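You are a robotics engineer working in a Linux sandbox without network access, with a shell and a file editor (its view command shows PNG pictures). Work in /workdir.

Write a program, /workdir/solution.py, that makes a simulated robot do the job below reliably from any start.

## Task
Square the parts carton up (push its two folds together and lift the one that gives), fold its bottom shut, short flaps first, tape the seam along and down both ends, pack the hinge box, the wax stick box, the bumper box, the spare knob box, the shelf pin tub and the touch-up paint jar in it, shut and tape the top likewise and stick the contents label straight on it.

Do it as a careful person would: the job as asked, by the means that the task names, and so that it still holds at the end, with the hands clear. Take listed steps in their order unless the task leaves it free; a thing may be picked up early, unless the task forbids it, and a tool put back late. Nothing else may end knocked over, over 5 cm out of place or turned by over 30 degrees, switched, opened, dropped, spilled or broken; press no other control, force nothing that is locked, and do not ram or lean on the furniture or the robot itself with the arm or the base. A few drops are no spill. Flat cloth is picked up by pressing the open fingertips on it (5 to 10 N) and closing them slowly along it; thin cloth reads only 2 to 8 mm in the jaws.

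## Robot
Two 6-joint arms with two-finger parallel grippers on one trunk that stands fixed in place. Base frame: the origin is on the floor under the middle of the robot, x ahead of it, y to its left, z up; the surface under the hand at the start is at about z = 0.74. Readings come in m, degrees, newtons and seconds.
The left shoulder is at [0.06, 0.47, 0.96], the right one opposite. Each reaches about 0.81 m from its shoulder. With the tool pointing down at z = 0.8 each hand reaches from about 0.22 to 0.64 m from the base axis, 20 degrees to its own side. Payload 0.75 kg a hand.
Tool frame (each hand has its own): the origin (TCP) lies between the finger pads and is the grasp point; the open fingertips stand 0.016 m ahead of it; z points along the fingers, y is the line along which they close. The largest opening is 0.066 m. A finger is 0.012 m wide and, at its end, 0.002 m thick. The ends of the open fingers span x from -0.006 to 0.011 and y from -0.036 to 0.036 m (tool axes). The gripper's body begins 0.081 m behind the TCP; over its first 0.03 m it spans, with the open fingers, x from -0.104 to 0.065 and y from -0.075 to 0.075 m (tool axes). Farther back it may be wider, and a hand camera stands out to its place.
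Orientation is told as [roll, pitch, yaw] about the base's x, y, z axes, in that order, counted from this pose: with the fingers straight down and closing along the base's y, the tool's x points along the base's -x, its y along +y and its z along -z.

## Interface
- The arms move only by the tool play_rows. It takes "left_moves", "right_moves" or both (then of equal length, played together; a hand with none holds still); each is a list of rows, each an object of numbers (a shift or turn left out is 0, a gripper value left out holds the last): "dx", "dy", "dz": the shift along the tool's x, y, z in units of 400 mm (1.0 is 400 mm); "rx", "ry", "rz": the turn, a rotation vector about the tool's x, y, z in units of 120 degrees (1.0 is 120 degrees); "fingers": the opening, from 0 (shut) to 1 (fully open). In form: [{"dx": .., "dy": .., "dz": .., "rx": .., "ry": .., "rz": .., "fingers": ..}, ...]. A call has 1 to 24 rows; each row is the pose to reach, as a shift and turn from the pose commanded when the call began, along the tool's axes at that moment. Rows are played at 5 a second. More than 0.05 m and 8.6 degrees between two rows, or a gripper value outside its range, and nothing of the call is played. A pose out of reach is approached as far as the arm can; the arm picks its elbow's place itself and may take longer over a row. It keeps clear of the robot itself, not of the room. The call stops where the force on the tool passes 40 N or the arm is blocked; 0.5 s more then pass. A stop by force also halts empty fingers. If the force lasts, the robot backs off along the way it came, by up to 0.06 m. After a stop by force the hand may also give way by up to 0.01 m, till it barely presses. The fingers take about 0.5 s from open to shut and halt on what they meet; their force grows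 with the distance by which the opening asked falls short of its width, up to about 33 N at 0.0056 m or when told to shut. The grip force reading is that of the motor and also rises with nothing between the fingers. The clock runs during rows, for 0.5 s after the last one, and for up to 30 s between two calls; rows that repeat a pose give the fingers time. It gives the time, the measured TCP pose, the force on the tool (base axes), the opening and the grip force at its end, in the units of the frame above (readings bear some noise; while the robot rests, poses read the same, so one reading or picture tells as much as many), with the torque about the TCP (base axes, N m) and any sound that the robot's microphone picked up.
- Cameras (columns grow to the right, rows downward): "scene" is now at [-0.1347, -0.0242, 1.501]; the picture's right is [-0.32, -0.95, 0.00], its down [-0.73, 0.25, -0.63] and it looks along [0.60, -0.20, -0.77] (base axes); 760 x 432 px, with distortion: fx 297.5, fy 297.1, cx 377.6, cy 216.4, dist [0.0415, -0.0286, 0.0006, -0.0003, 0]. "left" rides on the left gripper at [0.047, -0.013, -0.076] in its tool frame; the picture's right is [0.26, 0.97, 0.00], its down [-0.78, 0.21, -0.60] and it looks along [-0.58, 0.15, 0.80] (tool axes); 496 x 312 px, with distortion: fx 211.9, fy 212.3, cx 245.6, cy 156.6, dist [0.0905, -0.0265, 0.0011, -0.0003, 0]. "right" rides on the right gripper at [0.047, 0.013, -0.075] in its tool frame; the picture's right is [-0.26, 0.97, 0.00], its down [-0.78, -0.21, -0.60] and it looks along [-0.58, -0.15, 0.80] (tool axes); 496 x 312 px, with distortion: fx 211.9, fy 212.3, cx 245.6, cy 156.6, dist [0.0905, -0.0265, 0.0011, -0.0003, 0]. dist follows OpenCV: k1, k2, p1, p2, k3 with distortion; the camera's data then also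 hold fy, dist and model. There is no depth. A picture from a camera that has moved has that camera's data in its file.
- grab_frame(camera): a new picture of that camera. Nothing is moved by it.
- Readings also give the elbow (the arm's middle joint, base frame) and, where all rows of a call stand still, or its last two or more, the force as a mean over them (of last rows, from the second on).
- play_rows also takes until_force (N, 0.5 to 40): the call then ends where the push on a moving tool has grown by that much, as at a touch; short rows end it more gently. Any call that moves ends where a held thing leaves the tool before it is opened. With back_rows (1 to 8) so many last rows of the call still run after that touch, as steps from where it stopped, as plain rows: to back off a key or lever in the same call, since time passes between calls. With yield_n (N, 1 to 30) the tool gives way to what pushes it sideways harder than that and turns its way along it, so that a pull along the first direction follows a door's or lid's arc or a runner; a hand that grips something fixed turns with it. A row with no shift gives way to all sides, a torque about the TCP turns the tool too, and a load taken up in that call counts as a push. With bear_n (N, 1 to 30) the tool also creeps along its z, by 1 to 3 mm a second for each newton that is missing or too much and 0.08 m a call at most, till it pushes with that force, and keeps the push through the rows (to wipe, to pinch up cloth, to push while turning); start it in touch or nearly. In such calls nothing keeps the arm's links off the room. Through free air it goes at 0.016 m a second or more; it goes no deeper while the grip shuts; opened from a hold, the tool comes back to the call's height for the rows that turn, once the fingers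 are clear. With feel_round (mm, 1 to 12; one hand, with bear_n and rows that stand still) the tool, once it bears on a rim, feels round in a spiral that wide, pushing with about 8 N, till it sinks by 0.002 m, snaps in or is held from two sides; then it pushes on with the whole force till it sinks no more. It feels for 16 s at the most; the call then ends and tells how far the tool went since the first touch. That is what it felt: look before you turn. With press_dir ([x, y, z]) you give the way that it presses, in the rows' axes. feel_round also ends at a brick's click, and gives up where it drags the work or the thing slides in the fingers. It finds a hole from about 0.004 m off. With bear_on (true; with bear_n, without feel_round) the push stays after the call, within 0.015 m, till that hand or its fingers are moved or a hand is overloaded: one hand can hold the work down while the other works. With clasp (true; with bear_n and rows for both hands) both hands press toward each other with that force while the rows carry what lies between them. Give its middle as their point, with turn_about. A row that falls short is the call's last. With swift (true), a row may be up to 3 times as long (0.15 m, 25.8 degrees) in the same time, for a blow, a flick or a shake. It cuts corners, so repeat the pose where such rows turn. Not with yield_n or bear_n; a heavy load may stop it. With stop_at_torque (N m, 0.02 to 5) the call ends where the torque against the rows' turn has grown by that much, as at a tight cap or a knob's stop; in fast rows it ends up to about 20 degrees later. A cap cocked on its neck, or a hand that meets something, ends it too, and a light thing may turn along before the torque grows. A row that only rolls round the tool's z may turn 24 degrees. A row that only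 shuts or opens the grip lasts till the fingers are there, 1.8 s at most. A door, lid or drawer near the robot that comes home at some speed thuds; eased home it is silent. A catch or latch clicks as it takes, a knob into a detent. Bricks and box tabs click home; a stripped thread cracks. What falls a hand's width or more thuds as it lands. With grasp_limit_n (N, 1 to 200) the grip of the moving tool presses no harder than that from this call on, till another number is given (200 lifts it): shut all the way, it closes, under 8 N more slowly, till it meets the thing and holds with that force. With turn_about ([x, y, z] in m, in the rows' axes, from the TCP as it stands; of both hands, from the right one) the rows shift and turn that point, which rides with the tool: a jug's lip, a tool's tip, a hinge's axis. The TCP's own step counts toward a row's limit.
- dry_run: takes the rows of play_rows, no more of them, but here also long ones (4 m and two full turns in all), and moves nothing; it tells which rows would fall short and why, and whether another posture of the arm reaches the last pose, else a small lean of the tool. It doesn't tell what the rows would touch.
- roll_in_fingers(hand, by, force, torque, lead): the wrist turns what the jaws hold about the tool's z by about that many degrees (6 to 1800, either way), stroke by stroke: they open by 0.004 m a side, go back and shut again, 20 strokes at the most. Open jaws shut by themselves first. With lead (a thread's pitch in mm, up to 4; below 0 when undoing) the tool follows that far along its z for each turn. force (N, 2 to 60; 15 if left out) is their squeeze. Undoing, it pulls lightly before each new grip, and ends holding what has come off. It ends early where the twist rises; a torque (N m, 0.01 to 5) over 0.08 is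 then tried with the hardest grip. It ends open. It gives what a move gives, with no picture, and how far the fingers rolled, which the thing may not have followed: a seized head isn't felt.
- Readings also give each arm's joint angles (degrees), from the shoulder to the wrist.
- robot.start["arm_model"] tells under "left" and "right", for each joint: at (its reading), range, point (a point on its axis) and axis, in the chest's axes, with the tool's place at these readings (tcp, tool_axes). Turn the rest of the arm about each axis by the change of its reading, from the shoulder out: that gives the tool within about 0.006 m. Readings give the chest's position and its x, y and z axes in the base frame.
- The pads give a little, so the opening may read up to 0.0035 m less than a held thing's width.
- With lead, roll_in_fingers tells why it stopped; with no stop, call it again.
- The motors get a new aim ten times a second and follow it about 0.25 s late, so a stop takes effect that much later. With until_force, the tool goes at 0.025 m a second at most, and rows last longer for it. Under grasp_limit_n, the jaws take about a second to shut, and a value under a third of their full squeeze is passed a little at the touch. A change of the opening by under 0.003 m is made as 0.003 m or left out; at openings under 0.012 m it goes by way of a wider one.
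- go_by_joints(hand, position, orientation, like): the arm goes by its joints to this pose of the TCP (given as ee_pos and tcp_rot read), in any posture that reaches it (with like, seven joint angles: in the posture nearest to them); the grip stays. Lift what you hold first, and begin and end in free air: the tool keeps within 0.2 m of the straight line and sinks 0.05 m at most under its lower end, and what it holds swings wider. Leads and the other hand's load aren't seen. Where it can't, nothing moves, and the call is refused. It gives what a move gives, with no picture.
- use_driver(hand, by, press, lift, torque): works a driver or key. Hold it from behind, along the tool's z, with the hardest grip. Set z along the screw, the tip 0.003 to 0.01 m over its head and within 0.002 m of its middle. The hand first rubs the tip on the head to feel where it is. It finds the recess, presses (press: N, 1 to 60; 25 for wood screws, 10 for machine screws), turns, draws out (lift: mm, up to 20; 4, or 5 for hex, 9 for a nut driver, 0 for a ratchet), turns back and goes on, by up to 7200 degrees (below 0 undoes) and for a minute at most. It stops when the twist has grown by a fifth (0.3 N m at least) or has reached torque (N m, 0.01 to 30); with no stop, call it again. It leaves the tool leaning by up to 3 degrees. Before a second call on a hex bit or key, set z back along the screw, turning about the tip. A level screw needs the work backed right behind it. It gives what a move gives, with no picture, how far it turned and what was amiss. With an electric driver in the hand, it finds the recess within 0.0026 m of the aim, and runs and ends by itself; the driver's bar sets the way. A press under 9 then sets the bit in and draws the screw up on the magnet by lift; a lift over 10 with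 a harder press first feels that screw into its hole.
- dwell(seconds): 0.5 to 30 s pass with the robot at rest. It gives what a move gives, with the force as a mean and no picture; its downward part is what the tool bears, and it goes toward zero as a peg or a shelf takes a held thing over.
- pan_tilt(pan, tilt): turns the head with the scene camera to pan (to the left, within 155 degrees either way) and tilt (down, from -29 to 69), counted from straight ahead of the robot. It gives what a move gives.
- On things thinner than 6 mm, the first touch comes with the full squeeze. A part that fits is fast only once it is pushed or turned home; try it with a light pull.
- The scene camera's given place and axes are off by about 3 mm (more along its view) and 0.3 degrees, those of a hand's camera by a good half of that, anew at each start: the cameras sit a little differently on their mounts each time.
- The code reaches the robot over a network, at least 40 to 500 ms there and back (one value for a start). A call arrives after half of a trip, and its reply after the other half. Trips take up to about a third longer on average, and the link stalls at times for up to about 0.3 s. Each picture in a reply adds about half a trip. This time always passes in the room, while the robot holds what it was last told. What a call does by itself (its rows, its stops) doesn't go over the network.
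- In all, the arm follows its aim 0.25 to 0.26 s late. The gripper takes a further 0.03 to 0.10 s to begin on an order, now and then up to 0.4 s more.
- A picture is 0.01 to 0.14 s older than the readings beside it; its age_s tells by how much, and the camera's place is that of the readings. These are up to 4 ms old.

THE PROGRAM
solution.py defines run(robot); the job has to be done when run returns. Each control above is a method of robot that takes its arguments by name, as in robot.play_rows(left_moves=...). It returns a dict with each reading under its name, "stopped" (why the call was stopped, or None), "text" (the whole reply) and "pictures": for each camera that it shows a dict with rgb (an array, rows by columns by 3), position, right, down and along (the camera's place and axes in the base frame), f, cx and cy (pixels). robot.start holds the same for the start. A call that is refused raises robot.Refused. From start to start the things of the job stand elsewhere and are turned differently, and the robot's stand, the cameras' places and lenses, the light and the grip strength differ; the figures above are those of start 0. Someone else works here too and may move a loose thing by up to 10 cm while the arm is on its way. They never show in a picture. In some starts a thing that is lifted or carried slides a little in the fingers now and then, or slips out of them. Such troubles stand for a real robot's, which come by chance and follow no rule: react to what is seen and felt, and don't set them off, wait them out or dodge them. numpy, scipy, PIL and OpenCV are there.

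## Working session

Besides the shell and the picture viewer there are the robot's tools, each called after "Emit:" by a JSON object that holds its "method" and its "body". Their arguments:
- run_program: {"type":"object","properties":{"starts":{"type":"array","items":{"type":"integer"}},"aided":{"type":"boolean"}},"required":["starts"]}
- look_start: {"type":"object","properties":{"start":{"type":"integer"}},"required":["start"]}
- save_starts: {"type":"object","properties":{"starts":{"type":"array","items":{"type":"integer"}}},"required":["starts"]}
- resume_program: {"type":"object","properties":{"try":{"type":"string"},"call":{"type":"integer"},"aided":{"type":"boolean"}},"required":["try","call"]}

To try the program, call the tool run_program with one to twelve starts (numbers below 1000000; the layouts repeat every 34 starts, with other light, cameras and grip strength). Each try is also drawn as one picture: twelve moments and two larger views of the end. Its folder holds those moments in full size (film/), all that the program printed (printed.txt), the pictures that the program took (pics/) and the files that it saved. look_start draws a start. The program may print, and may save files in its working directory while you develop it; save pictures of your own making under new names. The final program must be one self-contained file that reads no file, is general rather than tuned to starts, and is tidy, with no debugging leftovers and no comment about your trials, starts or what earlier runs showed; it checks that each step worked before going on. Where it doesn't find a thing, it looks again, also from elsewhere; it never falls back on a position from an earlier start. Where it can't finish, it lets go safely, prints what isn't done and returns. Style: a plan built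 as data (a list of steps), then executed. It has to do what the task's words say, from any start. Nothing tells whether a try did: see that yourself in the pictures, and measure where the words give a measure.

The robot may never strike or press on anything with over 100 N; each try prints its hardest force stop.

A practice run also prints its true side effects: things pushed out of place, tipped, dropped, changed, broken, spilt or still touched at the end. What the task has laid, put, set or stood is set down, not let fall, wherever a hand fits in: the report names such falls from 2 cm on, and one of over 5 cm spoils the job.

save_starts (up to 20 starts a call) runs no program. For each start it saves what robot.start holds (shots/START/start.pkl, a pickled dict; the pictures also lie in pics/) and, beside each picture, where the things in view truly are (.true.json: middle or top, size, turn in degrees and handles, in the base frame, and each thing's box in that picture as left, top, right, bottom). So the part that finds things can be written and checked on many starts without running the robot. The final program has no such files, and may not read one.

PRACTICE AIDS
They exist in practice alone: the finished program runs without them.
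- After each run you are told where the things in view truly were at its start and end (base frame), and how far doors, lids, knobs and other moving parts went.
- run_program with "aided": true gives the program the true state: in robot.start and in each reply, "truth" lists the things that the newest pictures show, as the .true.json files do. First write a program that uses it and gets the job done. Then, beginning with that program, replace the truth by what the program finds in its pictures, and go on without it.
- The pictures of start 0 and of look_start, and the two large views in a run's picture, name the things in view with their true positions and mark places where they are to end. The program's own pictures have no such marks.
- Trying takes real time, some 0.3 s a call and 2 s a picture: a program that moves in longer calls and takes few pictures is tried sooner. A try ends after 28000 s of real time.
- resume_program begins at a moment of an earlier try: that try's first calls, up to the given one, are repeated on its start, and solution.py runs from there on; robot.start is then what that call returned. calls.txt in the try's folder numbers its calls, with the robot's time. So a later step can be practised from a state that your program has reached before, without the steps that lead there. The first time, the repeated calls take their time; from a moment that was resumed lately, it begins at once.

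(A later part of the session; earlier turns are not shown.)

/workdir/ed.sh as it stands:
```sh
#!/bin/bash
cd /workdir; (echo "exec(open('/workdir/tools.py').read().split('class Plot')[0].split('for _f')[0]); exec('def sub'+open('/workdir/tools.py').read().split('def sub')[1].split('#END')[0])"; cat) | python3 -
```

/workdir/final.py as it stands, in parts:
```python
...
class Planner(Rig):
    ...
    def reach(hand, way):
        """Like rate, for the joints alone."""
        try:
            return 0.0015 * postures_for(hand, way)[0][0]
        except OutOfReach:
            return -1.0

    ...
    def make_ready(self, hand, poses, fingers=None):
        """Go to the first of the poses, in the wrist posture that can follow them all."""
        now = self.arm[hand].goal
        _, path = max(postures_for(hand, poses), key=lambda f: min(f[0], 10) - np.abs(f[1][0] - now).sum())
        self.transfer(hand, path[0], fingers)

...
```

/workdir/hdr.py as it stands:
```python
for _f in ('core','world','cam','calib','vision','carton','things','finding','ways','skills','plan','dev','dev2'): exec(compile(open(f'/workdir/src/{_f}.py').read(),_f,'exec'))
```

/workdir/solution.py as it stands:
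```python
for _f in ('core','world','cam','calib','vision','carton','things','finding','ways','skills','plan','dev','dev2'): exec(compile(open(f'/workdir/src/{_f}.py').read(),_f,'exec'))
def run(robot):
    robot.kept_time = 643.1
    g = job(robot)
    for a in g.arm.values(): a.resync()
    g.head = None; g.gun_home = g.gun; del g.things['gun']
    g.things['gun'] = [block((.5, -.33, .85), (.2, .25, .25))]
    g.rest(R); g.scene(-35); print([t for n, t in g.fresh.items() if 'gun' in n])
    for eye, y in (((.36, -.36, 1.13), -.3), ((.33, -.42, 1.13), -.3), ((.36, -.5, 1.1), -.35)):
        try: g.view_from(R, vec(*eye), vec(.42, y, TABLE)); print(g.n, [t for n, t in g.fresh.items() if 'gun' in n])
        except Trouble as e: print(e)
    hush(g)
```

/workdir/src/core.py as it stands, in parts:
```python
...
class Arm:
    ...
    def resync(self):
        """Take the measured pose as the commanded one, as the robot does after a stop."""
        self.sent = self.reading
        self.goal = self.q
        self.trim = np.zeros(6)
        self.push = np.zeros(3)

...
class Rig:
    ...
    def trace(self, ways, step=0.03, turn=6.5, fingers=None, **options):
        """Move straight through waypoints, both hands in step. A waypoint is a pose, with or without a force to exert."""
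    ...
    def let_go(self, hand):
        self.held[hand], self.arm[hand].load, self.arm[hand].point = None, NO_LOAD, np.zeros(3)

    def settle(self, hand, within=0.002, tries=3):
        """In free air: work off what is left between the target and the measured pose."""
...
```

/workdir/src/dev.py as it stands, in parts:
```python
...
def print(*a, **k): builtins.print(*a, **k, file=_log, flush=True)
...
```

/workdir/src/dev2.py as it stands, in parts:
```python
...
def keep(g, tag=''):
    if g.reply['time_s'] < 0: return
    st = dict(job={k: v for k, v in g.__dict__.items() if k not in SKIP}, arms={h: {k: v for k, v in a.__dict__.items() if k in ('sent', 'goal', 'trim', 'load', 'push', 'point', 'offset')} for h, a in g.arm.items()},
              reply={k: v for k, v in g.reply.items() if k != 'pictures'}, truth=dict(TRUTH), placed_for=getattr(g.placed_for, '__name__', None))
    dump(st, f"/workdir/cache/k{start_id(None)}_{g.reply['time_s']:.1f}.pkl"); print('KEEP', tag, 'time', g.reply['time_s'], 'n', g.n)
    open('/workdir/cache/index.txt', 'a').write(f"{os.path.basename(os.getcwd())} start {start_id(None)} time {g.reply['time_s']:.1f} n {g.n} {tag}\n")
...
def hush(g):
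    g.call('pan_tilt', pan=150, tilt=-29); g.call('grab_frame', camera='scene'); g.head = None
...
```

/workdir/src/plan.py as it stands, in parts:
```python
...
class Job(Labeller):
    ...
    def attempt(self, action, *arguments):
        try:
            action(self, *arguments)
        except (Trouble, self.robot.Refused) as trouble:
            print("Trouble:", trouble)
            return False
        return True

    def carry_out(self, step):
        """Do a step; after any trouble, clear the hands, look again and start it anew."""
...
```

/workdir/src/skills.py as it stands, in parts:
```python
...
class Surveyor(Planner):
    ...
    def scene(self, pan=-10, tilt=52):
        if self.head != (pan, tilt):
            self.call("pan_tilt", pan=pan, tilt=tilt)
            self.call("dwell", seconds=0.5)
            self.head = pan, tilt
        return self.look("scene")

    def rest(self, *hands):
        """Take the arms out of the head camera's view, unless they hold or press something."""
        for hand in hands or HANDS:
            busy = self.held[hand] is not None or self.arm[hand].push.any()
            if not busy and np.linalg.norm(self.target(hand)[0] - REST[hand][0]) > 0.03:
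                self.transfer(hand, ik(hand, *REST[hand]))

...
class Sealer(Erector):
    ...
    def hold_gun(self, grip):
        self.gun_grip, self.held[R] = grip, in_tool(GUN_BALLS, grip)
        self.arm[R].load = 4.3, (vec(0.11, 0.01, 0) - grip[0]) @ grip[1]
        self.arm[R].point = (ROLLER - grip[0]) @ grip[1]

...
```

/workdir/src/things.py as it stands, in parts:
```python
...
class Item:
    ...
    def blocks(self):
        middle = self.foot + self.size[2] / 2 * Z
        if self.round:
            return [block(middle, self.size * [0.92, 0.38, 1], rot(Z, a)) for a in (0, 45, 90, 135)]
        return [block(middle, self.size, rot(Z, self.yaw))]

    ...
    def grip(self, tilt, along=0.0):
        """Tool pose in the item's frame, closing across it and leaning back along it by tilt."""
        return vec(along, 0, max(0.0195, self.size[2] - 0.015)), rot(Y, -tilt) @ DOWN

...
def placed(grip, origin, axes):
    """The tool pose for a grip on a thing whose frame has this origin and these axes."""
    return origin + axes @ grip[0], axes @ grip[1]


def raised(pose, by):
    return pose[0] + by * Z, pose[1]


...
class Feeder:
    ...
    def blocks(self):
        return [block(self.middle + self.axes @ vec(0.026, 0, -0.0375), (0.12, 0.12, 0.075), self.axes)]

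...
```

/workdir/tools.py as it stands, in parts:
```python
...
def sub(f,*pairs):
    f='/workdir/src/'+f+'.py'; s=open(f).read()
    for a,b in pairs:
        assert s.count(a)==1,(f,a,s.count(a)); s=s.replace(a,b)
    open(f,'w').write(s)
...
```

```bash
cd /workdir && ./ed.sh <<'E'
sub('skills',('''            if share > (0.85 if gun.roll == 0 else 1) or len(views) > 1 and share > 0.65:
                self.things["gun"] = gun.blocks()
                return gun
''','''            self.things["gun"] = gun.blocks()
            if share > (0.85 if gun.roll == 0 else 1) or len(views) > 1 and share > 0.65:
                return gun
'''))
E
python3 lint.py; cat src/finding.py; grep -n "139" cache/index.txt | tail -16; grep -n "Trouble\|==" runs/093_start139/log.txt | head -40
```

```text
no attribute sum return errors(x), {camera: sum(g.sum() > 12 for g, shot in zip(good, shots) if s
lint done


# ---------------------------------------------------------------- finding the things

def fit_item(item, views, reaches=(0.012, 0.006, 0.003), blocks=()):
    """The item moved to where the pictures show it, and how well it fits there."""
    def moved(x):
        return Item(item.name, vec(x[0], x[1], item.foot[2]), x[2], item.size)

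    def shape(x):
        label = border(item.size[:2] * [0.8, 0.55], 1) + (item.foot[2] + item.size[2]) * Z
        return np.vstack([level_shape(label)(x), moved(x).points()])

    def edges(view, points):
        """The label of an oblong box counts too: in a bright light it stands out better than the box."""
        return [(item.tint, outline(view, points[4:], 4))] + [("grey", outline(view, points[:4]))] * (item.name in (HINGES, WAX, BUMPERS))

    x, share = fit_shape(shape, edges, [*item.foot[:2], item.yaw], vec(0.02, 0.02, 0.01 if item.round else 30), views, reaches,
                         lambda x: blocks)
    return moved(x), share


def filling(item, view):
    """How much of the item's outline the picture fills with its colours."""
    inner = in_and_around(view, item.points())[0].reshape(-1, 2)
    inner = inner[view.shows(inner, 1)]
    if len(inner) < 20:
        return 0.0
    own, grey = (view.sample(view.tint(tint), inner) for tint in (item.tint, "grey"))
    return own.mean() if item.round else min(1.0, own.mean() / 0.3) * np.maximum(own, grey).mean()


def likeness(item, view):
    """How well the picture agrees with the item standing there, from 0 to about 1. All have a white label on top."""
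    around = view.sample(view.tint(item.tint), in_and_around(view, item.points())[1]).mean()
    label, rim = (view.sample(view.light, view.project(ring(item.foot + item.size[2] * Z, r))) for r in (0.007, 0.0175))
    top = np.clip(0.3 + 3 * np.sort(label)[-5], 0, 1)
    if not item.round:
        return (filling(item, view) - around) * (0.5 + 0.5 * top)
    top *= np.clip(0.5 + (4 if item.name == TUB else -4) * (rim.mean() - 0.05), 0, 1)
    return (filling(item, view) - 0.6 * around) * (0.2 + 0.8 * top)


def find_item(name, view, low, high, blocks):
    """The likeliest place of an item between two corners of the bench, clear of the blocks, and how sure that is."""
    sample = Item(name, np.zeros(3), 0)
    xs, ys = grid(low, high, 0.003)
    own, white = (view.top_view(view.tint(tint), xs, ys, TABLE + sample.size[2]) for tint in (sample.tint, "white"))
    label, rim, around = (ring(0, size[0] / 2) if sample.round else border(size)
                          for size in (0.35 * sample.size[:2], sample.size[:2] - 0.006, sample.size[:2] + 0.018))
    yaws = range(0, 1 if sample.round else 180, 12)
    scores = np.array([contrast(own, 0.003, rim, around, yaw) + 0.5 * contrast(white, 0.003, label, around if name == TUB else rim, yaw)
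                       for yaw in yaws])

    def is_free(item):
        return distances(item.blocks()[0][0][None], stacked(blocks))[0] > 0.012 and view.sees(item.points(), blocks).mean() > 0.2

    options = [(0.0, sample)]
    guesses = [Item(name, vec(xs[i], ys[j], TABLE), yaws[scores[:, i, j].argmax()]) for i, j in peaks(scores.max(0), 40, 5)]
    for guess in sorted(filter(is_free, guesses), key=lambda guess: -likeness(guess, view))[:5]:
        for step in (0.006, 0.004):
            guess = max((Item(name, guess.foot + vec(dx, dy, 0), guess.yaw + turn) for turn in (0, -6, 6)[:len(yaws)]
                         for dx in (0, -step, step) for dy in (0, -step, step)), key=lambda item: likeness(item, view))
        if likeness(guess, view) > max(0.2, 0.8 * options[-1][0]):
            fitted, share = fit_item(guess, [view], blocks=blocks)
            if is_free(fitted):
                options = sorted(options + [(share * likeness(fitted, view), fitted)], key=lambda option: option[0])
    return options[-1][::-1]


def level_shape(points):
    """The function that places points by x, y and yaw."""
    return lambda x: vec(x[0], x[1], 0) + points @ about_z(np.radians(x[2])).T


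LEVEL_SPREAD = vec(0.02, 0.02, 10)


def find_label(view, low, high, level=LABEL_LEVEL, yaw=0.0):
    xs, ys = grid(low, high, 0.003)
    x, score = match(view.top_view(view.tint("white"), xs, ys, level), xs, ys, border(LABEL - 0.01), border(LABEL + 0.016),
                     yaw + np.arange(-44, 45, 4))
    return Feeder(x, x[2], level), score


def fit_label(feeder, views):
    def sheet(x):
        """A bright label looks a little larger than it is."""
        return level_shape(border(LABEL + x[3], 1) + feeder.middle[2] * Z)(x)

    x, share = fit_shape(sheet, lambda view, points: [("white", outline(view, points))], [*feeder.middle[:2], feeder.yaw, 0.002],
                         vec(*LEVEL_SPREAD, 0.001), views, (0.008, 0.004, 0.002))
    return Feeder(x, x[2], feeder.middle[2]), share


def fit_hanging_label(pinch, axes, view):
    """How far the label has pivoted from these axes between the fingertips at pinch, and how well it fits. It droops and twists."""
    def sheet(x):
        thirds = [LABEL[0] / 3 * rot(Y, slope) @ X for slope in x[5:]]
        spine = np.cumsum([-LABEL[0] / 2 * X] + thirds, 0)
        points = np.vstack([spine + LABEL[1] / 2 * Y, spine[::-1] - LABEL[1] / 2 * Y]) - PINCH
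        return pinch + x[:3] + points @ (axes @ rot(Z, x[3] - 3) @ rot(X, x[4] + 13)).T

    edges, spread = [("bright", [(k, (k + 1) % 8) for k in range(8)])], vec(0.005, 0.005, 0.003, 10, 8, 5, 5, 5)
    x, share = best_fit(fit_shape(sheet, lambda view, points: edges, [0, 0, 0, pivot, 0, 7, 25, 31], spread, [view], (0.012, 0.006, 0.003))
                        for pivot in (0, -12, 12, -25, 25))
    return x[3], share


def find_card(view, mark):
    """The instruction card that stands behind the marked place, as a block that begins at its lower edge."""
    xs, ys = grid(mark + vec(0.17, -0.3, 0), mark + vec(0.4, 0.45, 0), 0.004)
    edge = np.linspace(-0.2 * Y, 0.2 * Y, 40)
    x, score = match(view.top_view(view.tint("white"), xs, ys, TABLE), xs, ys, np.vstack([edge + 0.006 * X, edge + 0.014 * X]),
                     np.vstack([edge - 0.008 * X, edge - 0.02 * X, 1.2 * edge[[0, 1, 2, -3, -2, -1]] + 0.006 * X]), range(-27, 28, 3))
    if score < 0.25:
        return block(mark + vec(0.28, 0.05, 0.13), (0.2, 0.56, 0.26))
    return block(vec(*x[:2], TABLE + 0.13) + 0.1 * heading(x[2]), (0.2, 0.44, 0.26), rot(Z, x[2]))


def find_gun(view, low, high):
    xs, ys = grid(low, high, 0.003)
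    plus = np.vstack([ring(HUB, 0.025), border((0.11, 0.006), 5) + 0.005 * X])
    minus = np.vstack([ring(HUB, 0.048), border((0.15, 0.075), 5)])
    x, score = match(view.top_view(view.tint("red"), xs, ys, GUN_LEVEL + 0.02), xs, ys, plus, minus, range(-60, 61, 4))
    return Gun(x, x[2]), score


def gun_edges(view, points):
    return [("red", outline(view, points[:18]) + outline(view, points[18:], 18))]


def fallen_gun_edges(view, points):
    return [("orange", outline(view, points[:36])), ("red", outline(view, points[36:], 36))]


def fit_gun(gun, views, blocks=()):
    def moved(x):
        return Gun(x, wrap(x[2]), gun.roll, gun.spin)

    points, edges = (np.vstack([GUN_ROLL, GUN_RED[18:]]), fallen_gun_edges) if gun.roll else (GUN_RED, gun_edges)
    x, share = fit_shape(lambda x: moved(x).at(points), edges, [*gun.handle[:2], gun.yaw], LEVEL_SPREAD, views, (0.014, 0.007, 0.003),
                         lambda x: blocks)
    return moved(x), share


def guess_fallen_gun(view, low, high):
    """For each way in which the gun can rest, the places that suit the picture best; it is found by its handle."""
    xs, ys = grid(low, high, 0.003)
    bar = np.linspace(-0.05 * X, 0.05 * X, 12)
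    x, _ = match(view.top_view(view.tint("red"), xs, ys, GUN_LEVEL), xs, ys, bar, np.vstack([bar + 0.035 * Y, bar - 0.035 * Y]), range(0, 180, 6))
    ray = vec(*x[:2], GUN_LEVEL) - view.p

    def guess(rest, yaw, shift):
        gun = Gun(x, yaw, *rest)
        handle = view.p + ray * (gun.at(shift * X)[2] - view.p[2]) / ray[2] - shift * gun.axes[:, 0]
        return Gun(handle, yaw, *rest)

    def suits(gun):
        parts = ("red", 1.1 * bar + 0.005 * X, 1), ("orange", ring(HUB * [1, 1, 0], 0.045), 0.6), ("red", 0.2 * bar - 0.078 * X, -0.5)
        return sum(weight * view.sample(view.tint(tint), view.project(gun.at(points))).mean() for tint, points, weight in parts)

    return [gun for rest in GUN_RESTS
            for gun in sorted((guess(rest, *way) for way in product(range(-180, 180, 8), (-0.02, 0.005, 0.03))), key=suits)[-3:]]


def fit_grip(points, edges, grip, pose, views, reaches):
    """A grip as the pictures show it: the thing may have slid and pivoted between the fingers of a hand at this pose."""
    def changed(x):
        return grip[0] + vec(x[0], 0, x[1]), rot(Y, x[2]) @ grip[1]

    def shape(x):
        p, axes = changed(x)
        return pose[0] + (points - p) @ axes @ pose[1].T

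    fits = []
    for slides, pivots in (((0,), (0, -12, 12, -26, 26)), ((-0.022, -0.045), range(-54, 55, 18))):
        fits += [fit_shape(shape, edges, [slide, 0.0002 * abs(pivot), pivot], vec(0.01, 0.01, 15), views, reaches)
                 for slide, pivot in product(slides, pivots)]
        if max(share for _, share in fits) > 0.5:
            break
    x, share = best_fit(fits)
    return changed(x), share


def pivot_between(a, b):
    return float(np.linalg.norm(turn_of(a[1] @ b[1].T)))


def find_flat(view, low, high):
    xs, ys = grid(low, high, 0.002)
    light = view.top_view(view.light, xs, ys, TABLE + 0.011)
    dark = np.clip((cv2.GaussianBlur(light, (0, 0), 4) - light) / 0.1, -0.3, 1) * view.top_view(view.tint("wood"), xs, ys, TABLE + 0.011)
    lines = np.vstack([np.linspace(a, b, 30) for a, b in FLAT_LINES.reshape(-1, 2, 3)])
    beside = np.vstack([lines + 0.011 * heading(a) for a in (45, 135, 225, 315)])
    x, score = match(cv2.GaussianBlur(dark, (0, 0), 1), xs, ys, lines, beside, np.arange(-135, -44, 1.5))
    return Flat(x, x[2]), score


def fit_flat(flat, views):
    pairs = [(k, k + 1) for k in range(0, len(FLAT_LINES), 2)]
    x, share = fit_shape(level_shape(FLAT_LINES), lambda view, points: [("line", pairs)], [*flat.middle[:2], flat.yaw],
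                         LEVEL_SPREAD, views, (0.008, 0.004, 0.002))
    return Flat(x, x[2]), share


def fit_carton(carton, views, reaches=(0.016, 0.008, 0.004)):
    def moved(x):
        return Carton(x, x[2], carton.stance, x[3:5], x[5])

    spread = vec(0.02, 0.02, 10, 6, 10, 1 if carton.stance == UPRIGHT else 10)
    x, share = fit_shape(lambda x: moved(x).points(), lambda view, points: [("any", carton.edges())],
                         [*carton.centre[:2], carton.yaw, *carton.flaps, carton.shear], spread, views, reaches, lambda x: moved(x).blocks())
    return moved(x), share


def find_carton(carton, view):
    """The carton at the place near its last one where the picture has most of its edges."""
    slopes = np.dstack([cv2.Sobel(cv2.GaussianBlur(view.light, (0, 0), 1.5), -1, *way) for way in ((1, 0), (0, 1))])
    xs, ys = grid((-0.13, -0.13), (0.135, 0.135), 0.006)
    shifts, guesses = np.array([vec(x, y, 0) for x in xs for y in ys]), []
    for turn in range(-24, 25, 4):
        guess = Carton(carton.centre, carton.yaw + turn, carton.stance, carton.flaps, carton.shear)
        weights, _, normals = edge_points(view, guess.points(), guess.edges(), guess.blocks(), 7)
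        if len(weights):
            across = (view.sample(slopes, view.project(shifts[:, None] + weights @ guess.points())) * normals).sum(2)
            score = np.tanh(np.abs(across) / 0.35).mean(1).reshape(len(xs), len(ys))
            guesses += [(score[i, j], xs[i], ys[j], guess.yaw) for i, j in peaks(score, 3, 5)]
    fits = [fit_carton(Carton(carton.centre + vec(x, y, 0), yaw, carton.stance, carton.flaps, carton.shear), [view], (0.01, 0.006, 0.004))
            for _, x, y, yaw in sorted(guesses)[-6:]]
    return best_fit(fits + [(carton, 0.0)])


def seek_carton(carton, view):
    """The carton where it was, unless it fits the picture clearly better elsewhere."""
    near = fit_carton(carton, [view])
    far = near if near[1] > 0.85 else find_carton(carton, view)
    return far if far[1] > near[1] + 0.1 * (np.linalg.norm(far[0].centre - near[0].centre) > 0.02) else near


def tape_contrast(view, K, along, up):
    """How much more orange the carton is in its middle than at its sides; not a number where that is hidden."""
    points = np.array([K.at(along, across, up) for across in np.linspace(-0.07, 0.07, 29)])
    orange = view.sample(view.red - view.blue, view.project(points))
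    return float(np.median(orange[11:18]) - np.median(np.r_[orange[:5], orange[-5:]])) if view.sees(points[11:18]).all() else np.nan


class Clutter:
    """A map of the bench: how far each place is from anything that lies there, and how far to the left its front is bare."""

    def __init__(self, views, mark):
        self.xs, self.ys = grid((0.15, -0.35), (0.75, 0.85), 0.003)
        x, y = np.meshgrid(self.xs, self.ys, indexing="ij")
        points, bare = np.stack([x, y, np.full_like(x, TABLE + 0.003)], -1), np.zeros(x.shape, bool)
        taken = x < mark[0] - 0.19
        for view in views:
            seen = view.sees(points.reshape(-1, 3)).reshape(x.shape)
            odd = np.max([view.tint(name) for name in ("blue", "green", "yellow", "red", "grey")] + [view.tint("orange") - 0.25], 0)
            odd = view.sample(odd, view.project(points)) > 0.3
            odd &= y > mark[1] + 0.25
            taken, bare = taken | seen & odd, bare | seen & ~odd
        self.free = ndimage.distance_transform_edt(bare & ~taken) * 0.003
        front = (taken & (np.abs(x - mark[0] + 0.08) < 0.06) & (y > mark[1] + 0.48)).sum(0) > 5
        self.bare_to = self.ys[front].min(initial=self.ys[-1])

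    def room(self, points):
        at = (np.asarray(points)[:, :2] - [self.xs[0], self.ys[0]]) / 0.003
        return float(ndimage.map_coordinates(self.free, at.T, order=1).min())


def share_inside(item, K, view):
    """How well the item fits a picture of the open carton's inside: in its berth, or else anywhere on the floor."""
    berth = BERTHS[item.name]
    floor = np.array([K.at(along, across, -0.095) for along in np.arange(-0.1, 0.11, 0.02) for across in np.arange(-0.06, 0.07, 0.02)])
    view.balance(floor)
    guesses = [Item(item.name, place, K.yaw + turn, item.size) for place in floor for turn in range(0, 1 if item.round else 180, 45)]
    guesses.sort(key=lambda guess: -filling(guess, view))
    best = 0.0
    for guess in [Item(item.name, (*K.at(berth.last, berth.across)[:2], TABLE + berth.level), K.yaw, item.size)] + guesses[:30]:
        best = max(best, fit_item(guess, [view], blocks=K.blocks())[1])
        if best > 0.7:
            break
    return best
1233:090_start86 start 86 time 1392.8 n 596 15 pack the bumper box
1538:091_start85 start 85 time 1393.3 n 656 18 pack the shelf pin tub
1777:092_start111 start 111 time 1139.1 n 522 16 pack the hinge box
1823:092_start103 start 103 time 1399.7 n 670 17 pack the touch-up paint jar
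1877:093_start139 start 139 time 115.2 n 58 0 calibrate the arms and cameras
1889:093_start139 start 139 time 146.8 n 73 1 find the things
1898:093_start139 start 139 time 186.3 n 95 2 set the items aside
1908:093_start139 start 139 time 224.6 n 115 3 set the items aside
1918:093_start139 start 139 time 261.3 n 133 4 set the items aside
1927:093_start139 start 139 time 300.5 n 155 5 set the items aside
1937:093_start139 start 139 time 340.6 n 175 6 set the items aside
1954:093_start139 start 139 time 421.9 n 218 7 set the items aside
1966:093_start139 start 139 time 499.2 n 250 8 square the carton up
1975:093_start139 start 139 time 552.1 n 280 9 stand the carton bottom up
1985:093_start139 start 139 time 643.1 n 321 10 fold the bottom shut, short flaps first
2094:093_start119 start 119 time 1390.8 n 730 20 fold the top shut, short flaps first
1:== 0 calibrate the arms and cameras t=0 real 0
4:== 1 find the things t=115 real 88
15:== 2 set the items aside t=147 real 161
27:== 3 set the items aside t=186 real 206
38:== 4 set the items aside t=225 real 246
48:== 5 set the items aside t=261 real 283
57:== 6 set the items aside t=300 real 318
65:== 7 set the items aside t=341 real 349
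77:== 8 square the carton up t=422 real 428
98:== 9 stand the carton bottom up t=499 real 495
116:== 10 fold the bottom shut, short flaps first t=552 real 533
145:== 11 tape the bottom t=643 real 596
163:Trouble: something slipped out of the right hand
176:Trouble: cannot find the tape gun
222:Trouble: cannot find the tape gun
250:Trouble: cannot find the tape gun
298:Trouble: cannot find the tape gun
364:Trouble: the tape gun is not back in its place
```

```bash
cd /workdir && sed -n 160,182p runs/093_start139/log.txt | cut -c1-220; sed -n 345,356p runs/093_start139/calls.txt | cut -c1-200; cat hdr.py - > solution.py <<'E'
def run(robot):
    robot.kept_time = 643.1
    g = job(robot)
    for a in g.arm.values(): a.resync()
    g.head = None; g.gun_home = g.gun; g.things.pop('gun', None)
    for action in ((Job.empty_hands,), (Job.rest,), (Job.look_round,), (Job.look_for_carton, g.carton)): g.attempt(*action)
    print(g.carry_out(PLAN[11]))
    print(g.carry_out(PLAN[12]))
    hush(g)
E
```

```text
#347  r p[ 0.551 -0.579  0.878] e[-0. -1. -7.] dq[-0.1  1.1 -0.3 -0.2 -0.2 -0.2] F[ 1.  0. -9.] o0.0218
   true   [0.0555 0.     0.0025] [-0.  -1.6 -0. ]
   >> 350 ['stopped in row 15 (right hand): the held thing left the tool; the commanded pose is now the measured one']
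Trouble: something slipped out of the right hand
#356 see hinge box [ 3. -0.] 3 [0.93 0.93]
#356 see wax stick box [ 2. -1.] 1 [0.6  0.69]
#356 see bumper box [3. 0.] -0 [0.6  0.67]
#356 see spare knob box [6. 2.] 18 [0.77 0.85]
#356 see shelf pin tub [ 1. -3.] 0 [0.81 0.93]
#356 see touch-up paint jar [-1. -2.] 0 [0.66 0.87]
  fallen 1.0 [(90, -57, 0.49), (90, -58, 0.48), (-90, -63, 0.47), (90, 129, 0.45), (-90, 134, 0.45), (-90, 135, 0.45)]
#359 see tape gun  [1.  0.5]
  fallen 0.99 [(0, 119, 0.63), (0, 120, 0.63), (90, 126, 0.62), (0, 122, 0.53), (180, 126, 0.51), (90, 128, 0.5)]
#362 see tape gun  [0.99 0.63]
  fallen 1.0 [(-90, -66, 0.48), (90, -57, 0.48), (90, -57, 0.48), (-90, 133, 0.45), (90, 130, 0.44), (-90, 135, 0.42)]
#365 see tape gun  [1.  0.5]
Trouble: cannot find the tape gun
#368 see carton at [ 0.371 -0.123] -59.9 sh 3 fl [86. 51.] [0.92]
#369 see carton at [ 0.371 -0.123] -60.0 sh 3 fl [88. 51.] [0.92]
#370 see carton at [ 0.371 -0.123] -60.0 sh 3 fl [89. 51.] [0.92]
  fallen 0.99 [(90, -58, 0.49), (90, 127, 0.48), (90, 129, 0.48), (90, -58, 0.48), (90, -57, 0.47), (-90, 133, 0.45)]
#373 see tape gun  [0.99 0.48]
  fallen 1.0 [(0, 121, 0.61), (0, 120, 0.58), (90, 128, 0.55), (0, 123, 0.53), (90, 129, 0.52), (180, 128, 0.51)]
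345 691.9 s grab_frame
346 695.9 s play_rows
347 698.0 s play_rows
348 700.0 s play_rows
349 702.6 s play_rows
350 707.0 s play_rows
351 710.6 s play_rows
352 712.2 s go_by_joints
353 716.6 s play_rows
354 718.4 s pan_tilt
355 719.7 s dwell
356 720.0 s grab_frame
```

Emit:
{"method": "resume_program", "body": {"try": "093_start139", "call": 350, "aided": true}}

```text
start 139: the program ran to its end; ended at 1316 s after 269 calls; force stops 0; side effects: spares tape gun on the floor; picture: runs/095_start139/film.png
truly, at the start (base frame, m): parts carton middle [0.449, -0.255, 0.742], turned -81.0 degrees; hinge box middle [0.359, 0.121, 0.76], turned 151.0 degrees; parts carton inside top [0.405, -0.262, 0.828], turned -81.0 degrees; wax stick box middle [0.354, -0.054, 0.751], turned -25.0 degrees; bumper box middle [0.462, 0.157, 0.75], turned 173.0 degrees; spare knob box middle [0.498, 0.023, 0.76], turned 178.0 degrees; shelf pin tub middle [0.567, 0.223, 0.757], turned -2.0 degrees; touch-up paint jar middle [0.418, 0.033, 0.761], turned 138.0 degrees; contents label middle [0.576, 0.072, 0.815], turned -94.0 degrees; parts carton left bottom flap middle [0.354, -0.234, 0.749], turned to 0.0 degrees (shut 90.0, open 0.0); parts carton front bottom flap middle [0.356, -0.269, 0.742], turned to 0.0 degrees (shut 90.0, open 0.0); parts carton left wall middle [0.443, -0.22, 0.749], turned to 2.0 degrees (shut 90.0, open 0.0); parts carton back bottom flap middle [0.382, -0.437, 0.752], turned to 0.0 degrees (shut 90.0, open 0.0); parts carton back wall middle [0.475, -0.423, 0.752], turned to 178.0 degrees (shut 90.0, open 0.0); parts carton left top flap middle [0.532, -0.206, 0.749], turned to 0.0 degrees (shut 90.0, open 0.0); parts carton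 front top flap middle [0.541, -0.24, 0.742], turned to 0.0 degrees (shut 90.0, open 0.0)
truly, at the end (base frame, m): hinge box middle [0.336, 0.361, 0.76], turned -180.0 degrees; wax stick box middle [0.4, 0.646, 0.751], turned 0.0 degrees; bumper box middle [0.338, 0.55, 0.75], turned 180.0 degrees; spare knob box middle [0.429, 0.551, 0.76], turned 180.0 degrees; shelf pin tub middle [0.4, 0.452, 0.757], turned -1.0 degrees; touch-up paint jar middle [0.428, 0.357, 0.761], turned 138.0 degrees; contents label middle [0.576, 0.072, 0.815], turned -94.0 degrees; parts carton right wall middle [0.431, -0.233, 0.876], turned to 89.1 degrees (shut 90.0, open 0.0); parts carton right bottom flap middle [0.411, -0.195, 0.925], turned to 87.9 degrees (shut 90.0, open 0.0); blue light lead middle [0.396, 0.455, 0.743]; parts carton front bottom flap middle [0.324, -0.152, 0.957], turned to 46.7 degrees (shut 90.0, open 0.0); parts carton right top flap middle [0.431, -0.233, 0.787], turned to 0.0 degrees (shut 90.0, open 0.0); green light lead middle [0.396, 0.27, 0.743]; green plug middle [0.506, 0.318, 0.747], turned -90.0 degrees; parts carton back bottom flap middle [0.421, -0.102, 0.955], turned to 49.0 degrees (shut 90.0, open 0.0); green plug middle [0.506, 0.222, 0.747], turned -90.0 degrees
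truly, parts that move: parts carton left bottom flap turns from 90 (shut) to 0 (open) degrees: 0 at the start, 0 to 87.8 on the way, 87.8 at the end; parts carton front bottom flap turns from 90 (shut) to 0 (open) degrees: 0 at the start, 0 to 46.7 on the way, 46.7 at the end; parts carton left wall turns from 90 (shut) to 0 (open) degrees: 2 at the start, 2 to 89.1 on the way, 89.1 at the end; parts carton back bottom flap turns from 90 (shut) to 0 (open) degrees: 0 at the start, 0 to 49 on the way, 49 at the end; parts carton back wall turns from 90 (shut) to 0 (open) degrees: 178 at the start, 90.9 to 178 on the way, 90.9 at the end; parts carton left top flap turns from 90 (shut) to 0 (open) degrees: 0 at the start, 0 to 0 on the way, 0 at the end; parts carton front top flap turns from 90 (shut) to 0 (open) degrees: 0 at the start, 0 to 0.5 on the way, 0.5 at the end; parts carton right bottom flap turns from 90 (shut) to 0 (open) degrees: 87.9 at the start, 87.9 to 87.9 on the way, 87.9 at the end
```

```bash
cd /workdir && cut -c1-230 runs/095_start139/log.txt | grep -v "see hinge\|see wax\|see bump\|see spare\|see shelf\|see touch" | head -70
```

```text
  fallen [(0, 0, 108, 0.0), (0, 0, 76, 0.0), (0, 0, 92, 0.0), (-90, -21, 124, 0.0), (-90, -21, 132, 0.0), (-90, -21, 132, 0.0), (-90, 47, -12, 0.0)] [ 0.5853 -0.1792  0.769 ]
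#330 see tape gun [269. 482.] -72 [0.]
   >> 331 ['heard: thud, thud, thud']
  fallen [(-90, 47, 13, 0.16), (90, 7, 98, 0.15), (-90, 47, -22, 0.13), (180, 0, 145, 0.12), (-90, -21, 104, 0.12), (-90, 47, -30, 0.09), (-90, 47, -12, 0.07)] [ 0.4172 -0.1516  0.9062]
#334 see tape gun  [0.16]
  fallen [(90, 7, 127, 0.11), (180, 0, 150, 0.1), (-90, -21, 127, 0.08), (-90, 47, -7, 0.06), (-90, 47, -26, 0.06), (-90, -21, 125, 0.06), (-90, 47, -18, 0.05)] [ 0.4758 -0.067   0.7598]
#337 see tape gun  [0.11]
  fallen [(90, 7, -91, 0.17), (-90, -21, -90, 0.16), (90, 7, -88, 0.11), (180, 0, -94, 0.09), (-90, -21, -88, 0.09), (-90, 47, -179, 0.08), (180, 0, -97, 0.07)] [ 0.2618 -0.3601  0.7598]
#340 see tape gun  [0.17]
Trouble: cannot find the tape gun
#343 see carton at [ 0.374 -0.128] -61.3 sh 3 fl [84. 51.] err [ 2. -2.  1.] -0.4 sh 2.2 true 88 47 [0.92]
#344 see carton at [ 0.374 -0.128] -61.4 sh 3 fl [89. 51.] err [ 2. -1.  1.] -0.5 sh 2.1 true 88 47 [0.95]
#345 see carton at [ 0.374 -0.128] -61.5 sh 3 fl [90. 51.] err [ 2. -1.  1.] -0.6 sh 2.2 true 88 47 [0.97]
  fallen [(90, 7, 158, 0.25), (-90, -21, 150, 0.17), (-90, 47, -4, 0.08), (-90, 47, -4, 0.08), (-90, 47, -4, 0.08), (0, 0, -68, 0.0), (0, 0, -76, 0.0)] [ 0.562  -0.0675  0.7598]
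#349 see tape gun  [0.25]
  fallen [(-90, 47, 99, 0.15), (-90, 47, 98, 0.14), (90, 7, 157, 0.12), (-90, -21, 150, 0.1), (90, 7, 176, 0.1), (-90, 47, 101, 0.07), (-90, 47, -4, 0.04)] [ 0.4087 -0.0993  0.9062]
#353 see tape gun  [0.15]
  fallen [(-90, -21, 149, 0.32), (90, 7, -65, 0.2), (90, 7, 155, 0.18), (-90, 47, 87, 0.17), (-90, 47, 78, 0.16), (90, 7, 180, 0.15), (-90, 47, -6, 0.13)] [ 0.5698 -0.0894  0.7727]
#356 see tape gun  [0.32]
  fallen [(90, 7, 158, 0.14), (-90, -21, 150, 0.09), (-90, 47, -4, 0.08), (-90, 47, -4, 0.08), (-90, 47, -4, 0.08), (-90, 47, -134, 0.05), (0, 0, -68, 0.0)] [ 0.562  -0.0675  0.7598]
#359 see tape gun  [0.14]
Trouble: cannot find the tape gun
  fallen [(-90, -21, 139, 0.17), (-90, -21, 124, 0.08), (0, 0, 108, 0.0), (0, 0, 100, 0.0), (0, 0, 108, 0.0), (-90, -21, 140, 0.0), (-90, 47, -12, 0.0)] [ 0.5742 -0.1104  0.7727]
#366 see tape gun  [0.17]
  fallen [(180, 0, -58, 0.18), (-90, 47, 97, 0.09), (90, 7, 156, 0.09), (-90, -21, 139, 0.07), (90, 7, -153, 0.05), (90, 7, 124, 0.04), (0, 0, 124, 0.03)] [ 0.4394 -0.051   0.769 ]
#370 see tape gun  [0.18]
  fallen [(90, 7, 148, 0.43), (90, 7, -72, 0.14), (-90, 47, 78, 0.11), (-90, -21, 139, 0.11), (-90, 47, 82, 0.09), (-90, 47, 77, 0.09), (-90, -21, -51, 0.08)] [ 0.5565 -0.0903  0.7598]
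#373 see tape gun  [0.43]
  fallen [(-90, 47, -114, 0.23), (-90, 47, -110, 0.19), (-90, -21, 139, 0.07), (-90, -21, 124, 0.03), (180, 0, -98, 0.02), (0, 0, 108, 0.0), (0, 0, 100, 0.0)] [ 0.5113 -0.1215  0.9062]
#376 see tape gun  [0.23]
Trouble: cannot find the tape gun
#379 see carton at [ 0.374 -0.128] -61.4 sh 3 fl [88. 51.] err [ 2. -2.  1.] -0.5 sh 2.1 true 88 47 [0.94]
#380 see carton at [ 0.374 -0.128] -61.5 sh 3 fl [91. 51.] err [ 2. -2.  1.] -0.6 sh 2.2 true 88 47 [0.96]
#381 see carton at [ 0.374 -0.128] -61.5 sh 3 fl [90. 51.] err [ 2. -2.  1.] -0.6 sh 2.0 true 88 47 [0.94]
  fallen [(90, 7, 172, 0.08), (90, 7, 172, 0.08), (0, 0, 92, 0.0), (0, 0, 124, 0.0), (0, 0, 124, 0.0), (-90, -21, 156, 0.0), (-90, -21, -180, 0.0)] [ 0.6168 -0.152   0.7598]
#385 see tape gun  [0.08]
  fallen [(90, 7, -78, 0.14), (-90, -21, -68, 0.1), (-90, 47, 99, 0.1), (-90, 47, 105, 0.09), (180, 0, -58, 0.08), (90, 7, -65, 0.07), (-90, 47, 103, 0.07)] [0.4191 0.0026 0.7598]
#389 see tape gun  [0.14]
  fallen [(180, 0, -57, 0.15), (-90, 47, 66, 0.12), (90, 7, -75, 0.1), (180, 0, -54, 0.09), (-90, -21, -74, 0.08), (-90, -21, -73, 0.08), (90, 7, 172, 0.07)] [ 0.4207 -0.023   0.769 ]
#392 see tape gun  [0.15]
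  fallen [(90, 7, 166, 0.11), (90, 7, 174, 0.11), (90, 7, 172, 0.1), (180, 0, 66, 0.07), (-90, -21, 54, 0.06), (-90, -21, 49, 0.06), (-90, 47, 14, 0.06)] [ 0.7633 -0.4304  0.7598]
#395 see tape gun  [0.11]
Trouble: cannot find the tape gun
  fallen [(180, 0, 158, 0.25), (-90, -21, 148, 0.17), (-90, -21, 150, 0.08), (0, 0, 124, 0.0), (0, 0, 148, 0.0), (0, 0, 132, 0.0), (-90, -21, 156, 0.0)] [ 0.5973 -0.0982  0.769 ]
#402 see tape gun  [0.25]
  fallen [(90, 7, -67, 0.13), (180, 0, -51, 0.11), (90, 7, 158, 0.09), (-90, -21, 153, 0.07), (-90, -21, 151, 0.06), (-90, -21, 148, 0.06), (-90, 47, -53, 0.06)] [ 0.4075 -0.0393  0.7598]
#406 see tape gun  [0.13]
  fallen [(-90, -21, 151, 0.27), (-90, -21, 149, 0.22), (90, 7, -71, 0.21), (-90, -21, 149, 0.18), (90, 7, -84, 0.18), (-90, -21, -62, 0.17), (-90, 47, 97, 0.16)] [ 0.5701 -0.0839  0.7727]
#409 see tape gun  [0.27]
  fallen [(-90, 47, -113, 0.27), (-90, -21, 148, 0.08), (180, 0, 158, 0.08), (-90, -21, 150, 0.05), (0, 0, 124, 0.0), (0, 0, 148, 0.0), (0, 0, 132, 0.0)] [ 0.508  -0.125   0.9062]
#412 see tape gun  [0.27]
Trouble: cannot find the tape gun
#415 see carton at [ 0.374 -0.128] -61.6 sh 3 fl [90. 51.] err [ 2. -2.  1.] -0.7 sh 2.0 true 88 47 [0.95]
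#416 see carton at [ 0.374 -0.128] -61.5 sh 3 fl [91. 51.] err [ 2. -1.  1.] -0.6 sh 2.0 true 88 47 [0.95]
#417 see carton at [ 0.374 -0.128] -61.5 sh 3 fl [91. 51.] err [ 2. -1.  1.] -0.6 sh 1.9 true 88 47 [0.96]
  fallen [(-90, -21, -22, 0.19), (-90, 47, -14, 0.17), (-90, 47, -14, 0.17), (-90, 47, -4, 0.08), (0, 0, 68, 0.0), (0, 0, 108, 0.0), (0, 0, 76, 0.0)] [ 0.5619 -0.1606  0.7727]
#421 see tape gun  [0.19]
  fallen [(-90, 47, 64, 0.15), (-90, 47, 55, 0.12), (90, 7, 154, 0.12), (-90, 47, 64, 0.12), (-90, -21, -25, 0.1), (90, 7, -62, 0.09), (90, 7, -68, 0.09)] [ 0.4038 -0.09    0.9062]
#424 see tape gun  [0.15]
  fallen [(90, 7, -83, 0.25), (90, 7, 140, 0.24), (90, 7, 139, 0.15), (-90, 47, 91, 0.12), (180, 0, 130, 0.11), (-90, 47, 101, 0.1), (90, 7, 133, 0.1)] [ 0.4525 -0.0206  0.7598]
#427 see tape gun  [0.25]
  fallen [(-90, 47, -112, 0.28), (-90, 47, -14, 0.1), (-90, -21, -22, 0.06), (-90, 47, -124, 0.06), (-90, 47, -116, 0.06), (-90, 47, -12, 0.05), (-90, 47, -4, 0.05)] [ 0.5105 -0.1149  0.9062]
#430 see tape gun  [0.28]
Trouble: cannot find the tape gun
  fallen [(-90, -21, 134, 0.17), (-90, -21, 141, 0.08), (90, 7, 143, 0.08), (0, 0, 108, 0.0), (0, 0, 108, 0.0), (0, 0, -84, 0.0), (-90, -21, 132, 0.0)] [ 0.5556 -0.1228  0.7727]
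#437 see tape gun  [0.17]
  fallen [(-90, -21, 140, 0.12), (-90, 47, 97, 0.12), (90, 7, 125, 0.12), (180, 0, 157, 0.11), (-90, -21, 124, 0.09), (-90, -21, 134, 0.09), (-90, 47, 7, 0.09)] [ 0.5511 -0.1084  0.7727]
#441 see tape gun  [0.12]
  fallen [(-90, -21, 139, 0.33), (-90, -21, 133, 0.33), (90, 7, 140, 0.25), (-90, 47, 67, 0.19), (90, 7, 147, 0.18), (90, 7, -73, 0.13), (-90, 47, 107, 0.12)] [ 0.5447 -0.107   0.7727]
#444 see tape gun  [0.33]
```

View /workdir/runs/095_start139/film.png

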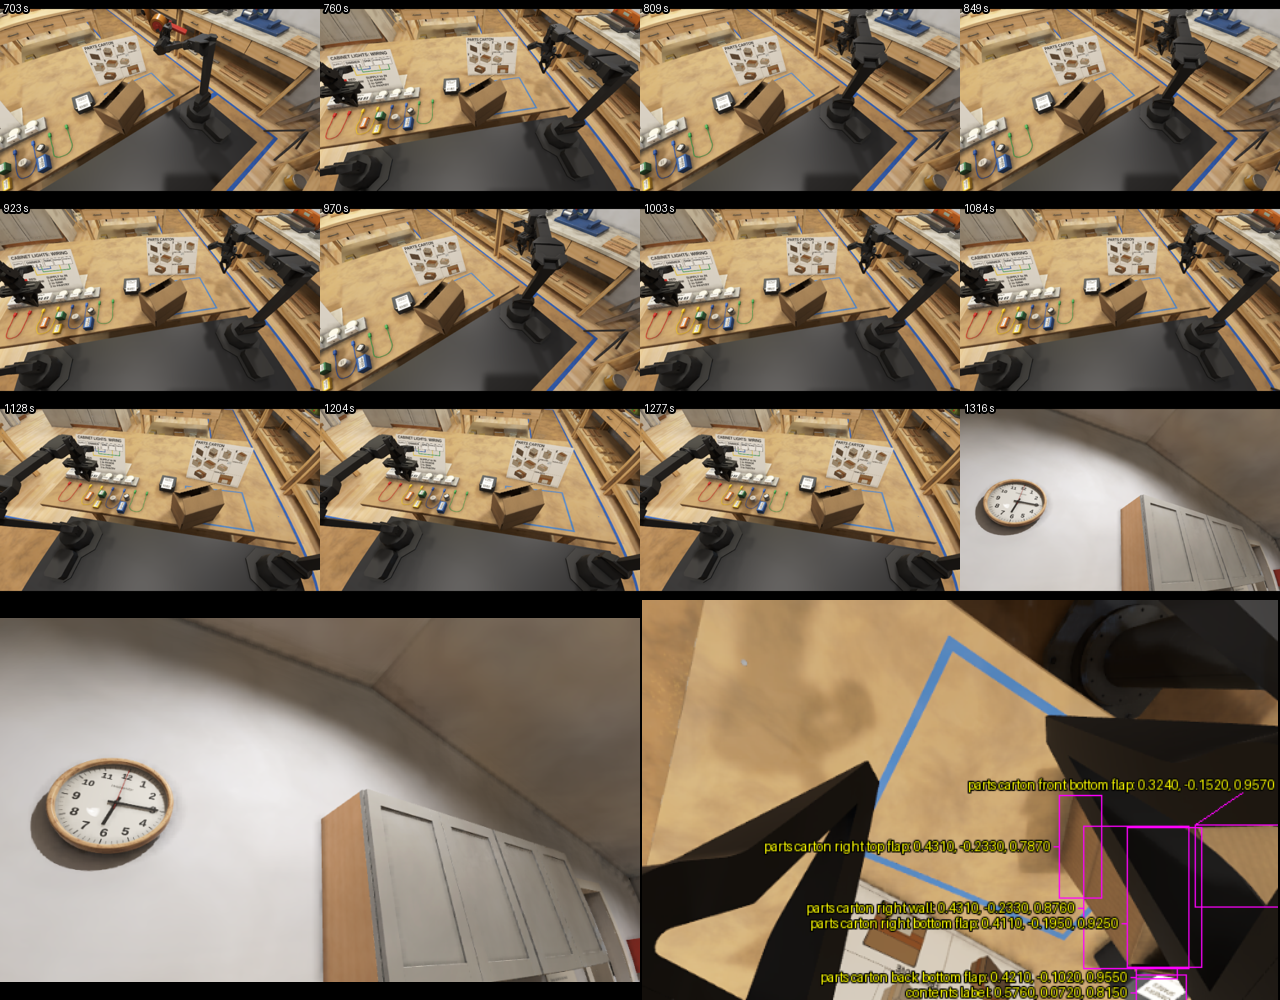

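```bash
cd /workdir && cut -c1-330 runs/094_start139/log.txt | head -20; cat runs/094_start139/calls.txt | sed -n 345,365p; echo; sed -n 345,362p runs/095_start139/calls.txt; ls runs/095_start139/film runs/094_start139/film
```

```text
[]
330 [{'name': 'red tape gun', 'centre': [0.499, -0.337, 0.827], 'size': [0.307, 0.125, 0.058], 'yaw': 87.0, 'tilt': 90, 'foot_top_z': [0.671, 0.983], 'handles': [[0.496, -0.387, 0.908]]}]
333 [{'name': 'red tape gun', 'centre': [0.499, -0.337, 0.827], 'size': [0.307, 0.125, 0.058], 'yaw': 87.0, 'tilt': 90, 'foot_top_z': [0.671, 0.983], 'handles': [[0.496, -0.387, 0.908]]}]
336 [{'name': 'red tape gun', 'centre': [0.499, -0.337, 0.827], 'size': [0.307, 0.125, 0.058], 'yaw': 87.0, 'tilt': 90, 'foot_top_z': [0.671, 0.983], 'handles': [[0.496, -0.387, 0.908]]}]
345 691.9 s grab_frame
346 695.9 s play_rows
347 698.0 s play_rows
348 700.0 s play_rows
349 702.6 s play_rows
350 707.0 s play_rows
351 710.6 s play_rows
352 712.2 s go_by_joints
353 716.6 s play_rows
354 717.9 s pan_tilt
355 719.2 s dwell
356 719.5 s grab_frame
357 723.6 s play_rows
358 724.9 s dwell
359 725.2 s grab_frame
360 727.3 s play_rows
361 728.6 s dwell
362 728.9 s grab_frame
363 731.0 s play_rows
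364 732.2 s dwell
365 732.6 s grab_frame

345 691.9 s grab_frame
346 695.9 s play_rows
347 698.0 s play_rows
348 700.0 s play_rows
349 702.6 s play_rows
350 706.7 s play_rows
351 710.3 s play_rows
352 711.9 s go_by_joints
353 716.4 s play_rows
354 718.2 s pan_tilt
355 719.5 s dwell
356 719.8 s grab_frame
357 726.1 s pan_tilt
358 727.5 s dwell
359 727.7 s grab_frame
360 735.0 s play_rows
361 736.0 s play_rows
362 737.3 s dwell
runs/094_start139/film:
00_0s.png
01_38s.png
02_62s.png
03_101s.png
04_133s.png
05_194s.png
06_248s.png
07_346s.png
08_427s.png
09_602s.png
10_707s.png
11_737s.png

runs/095_start139/film:
00_703s.png
01_760s.png
02_809s.png
03_849s.png
04_923s.png
05_970s.png
06_1003s.png
07_1084s.png
08_1128s.png
09_1204s.png
10_1277s.png
11_1316s.png
```

```bash
cd /workdir && cat hdr.py - > solution.py <<'E'
def run(robot):
    robot.kept_time = 643.1
    g = job(robot)
    for a in g.arm.values(): a.resync()
    print(g.arm[R].opening)
    if g.arm[R].opening > .012: return
    g.head = None; g.gun_home = g.gun; g.things.pop('gun', None)
    for action in ((Job.empty_hands,), (Job.rest,), (Job.look_round,), (Job.look_for_carton, g.carton)): g.attempt(*action)
    print(g.carry_out(PLAN[11]._replace(tries=2)))
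    print(g.carry_out(PLAN[12]))
    hush(g)
E
```

```text
(no output)
```

Emit:
{"method": "resume_program", "body": {"try": "094_start139", "call": 353, "aided": true}}

```text
start 139: the program ran to its end; ended at 717 s after 0 calls; force stops 0; side effects: spares tape gun is still touched; picture: runs/096_start139/film.png
truly, at the start (base frame, m): parts carton middle [0.449, -0.255, 0.742], turned -81.0 degrees; hinge box middle [0.359, 0.121, 0.76], turned 151.0 degrees; parts carton inside top [0.405, -0.262, 0.828], turned -81.0 degrees; wax stick box middle [0.354, -0.054, 0.751], turned -25.0 degrees; bumper box middle [0.462, 0.157, 0.75], turned 173.0 degrees; spare knob box middle [0.498, 0.023, 0.76], turned 178.0 degrees; shelf pin tub middle [0.567, 0.223, 0.757], turned -2.0 degrees; touch-up paint jar middle [0.418, 0.033, 0.761], turned 138.0 degrees; contents label middle [0.576, 0.072, 0.815], turned -94.0 degrees; parts carton left bottom flap middle [0.354, -0.234, 0.749], turned to 0.0 degrees (shut 90.0, open 0.0); parts carton front bottom flap middle [0.356, -0.269, 0.742], turned to 0.0 degrees (shut 90.0, open 0.0); parts carton left wall middle [0.443, -0.22, 0.749], turned to 2.0 degrees (shut 90.0, open 0.0); parts carton back bottom flap middle [0.382, -0.437, 0.752], turned to 0.0 degrees (shut 90.0, open 0.0); parts carton back wall middle [0.475, -0.423, 0.752], turned to 178.0 degrees (shut 90.0, open 0.0); parts carton left top flap middle [0.532, -0.206, 0.749], turned to 0.0 degrees (shut 90.0, open 0.0); parts carton front top flap middle [0.541, -0.24, 0.742], turned to 0.0 degrees (shut 90.0, open 0.0)
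truly, at the end (base frame, m): parts carton middle [0.296, -0.167, 0.876], turned -62.0 degrees; hinge box middle [0.336, 0.361, 0.76], turned -180.0 degrees; wax stick box middle [0.4, 0.646, 0.751], turned 0.0 degrees; bumper box middle [0.338, 0.55, 0.75], turned 180.0 degrees; spare knob box middle [0.429, 0.551, 0.76], turned 180.0 degrees; shelf pin tub middle [0.4, 0.452, 0.757], turned -1.0 degrees; touch-up paint jar middle [0.428, 0.357, 0.761], turned 138.0 degrees; contents label middle [0.576, 0.072, 0.815], turned -94.0 degrees; red tape gun middle [0.224, -0.677, 1.085], turned 179.0 degrees; blue light lead middle [0.396, 0.455, 0.743]; blue plug middle [0.506, 0.503, 0.747], turned -90.0 degrees; blue plug middle [0.506, 0.407, 0.747], turned -90.0 degrees; green light lead middle [0.396, 0.27, 0.743]; green plug middle [0.506, 0.318, 0.747], turned -90.0 degrees; green plug middle [0.506, 0.222, 0.747], turned -90.0 degrees
truly, parts that move: parts carton left bottom flap turns from 90 (shut) to 0 (open) degrees: 0 at the start, 0 to 0 on the way, 0 at the end; parts carton front bottom flap turns from 90 (shut) to 0 (open) degrees: 0 at the start, 0 to 46.7 on the way, 46.7 at the end; parts carton left wall turns from 90 (shut) to 0 (open) degrees: 2 at the start, 2 to 2 on the way, 2 at the end; parts carton back bottom flap turns from 90 (shut) to 0 (open) degrees: 0 at the start, 0 to 49 on the way, 49 at the end; parts carton back wall turns from 90 (shut) to 0 (open) degrees: 178 at the start, 90.9 to 178 on the way, 90.9 at the end; parts carton left top flap turns from 90 (shut) to 0 (open) degrees: 0 at the start, 0 to 0 on the way, 0 at the end; parts carton front top flap turns from 90 (shut) to 0 (open) degrees: 0 at the start, 0 to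 0 on the way, 0 at the end; parts carton right bottom flap turns from 90 (shut) to 0 (open) degrees: 87.9 at the start, 87.9 to 87.9 on the way, 87.9 at the end
```

```bash
cd /workdir && cat hdr.py - > solution.py <<'E'
def run(robot):
    robot.kept_time = 643.1
    g = job(robot)
    for a in g.arm.values(): a.resync()
    g.head = None; g.gun_home = g.gun; g.things.pop('gun', None); g.hold_gun(GUN_GRIP)
    for yaw in (87, 70, 100, 60, 110):
        gun = Gun((.496, -.387), yaw, -90, 47); at = placed(GUN_GRIP, gun.handle, gun.axes)
        way = [raised(at, .04), raised(at, -.002), (at[0] - .07 * at[1][:, 2], at[1])]
        print(yaw, g.reach(R, way))
        if g.reach(R, way) > .003: break
    g.make_ready(R, way); g.settle(R); g.trace({R: way[1:2]}, step=.005); g.let_go(R); g.grip(R, 1); g.trace({R: way[2:]}, step=.01)
    g.things['gun'] = gun.blocks(); g.rest(R); g.scene(-35); print('SET UP', g.n, g.fresh.get('red tape gun')); keep(g, 'gun nose down'); del g.things['gun']
    for action in ((Job.empty_hands,), (Job.rest,), (Job.look_round,), (Job.look_for_carton, g.carton)): g.attempt(*action)
    print(g.carry_out(PLAN[11]._replace(tries=2)))
    print(g.carry_out(PLAN[12]))
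    hush(g)
E
```

```text
(no output)
```

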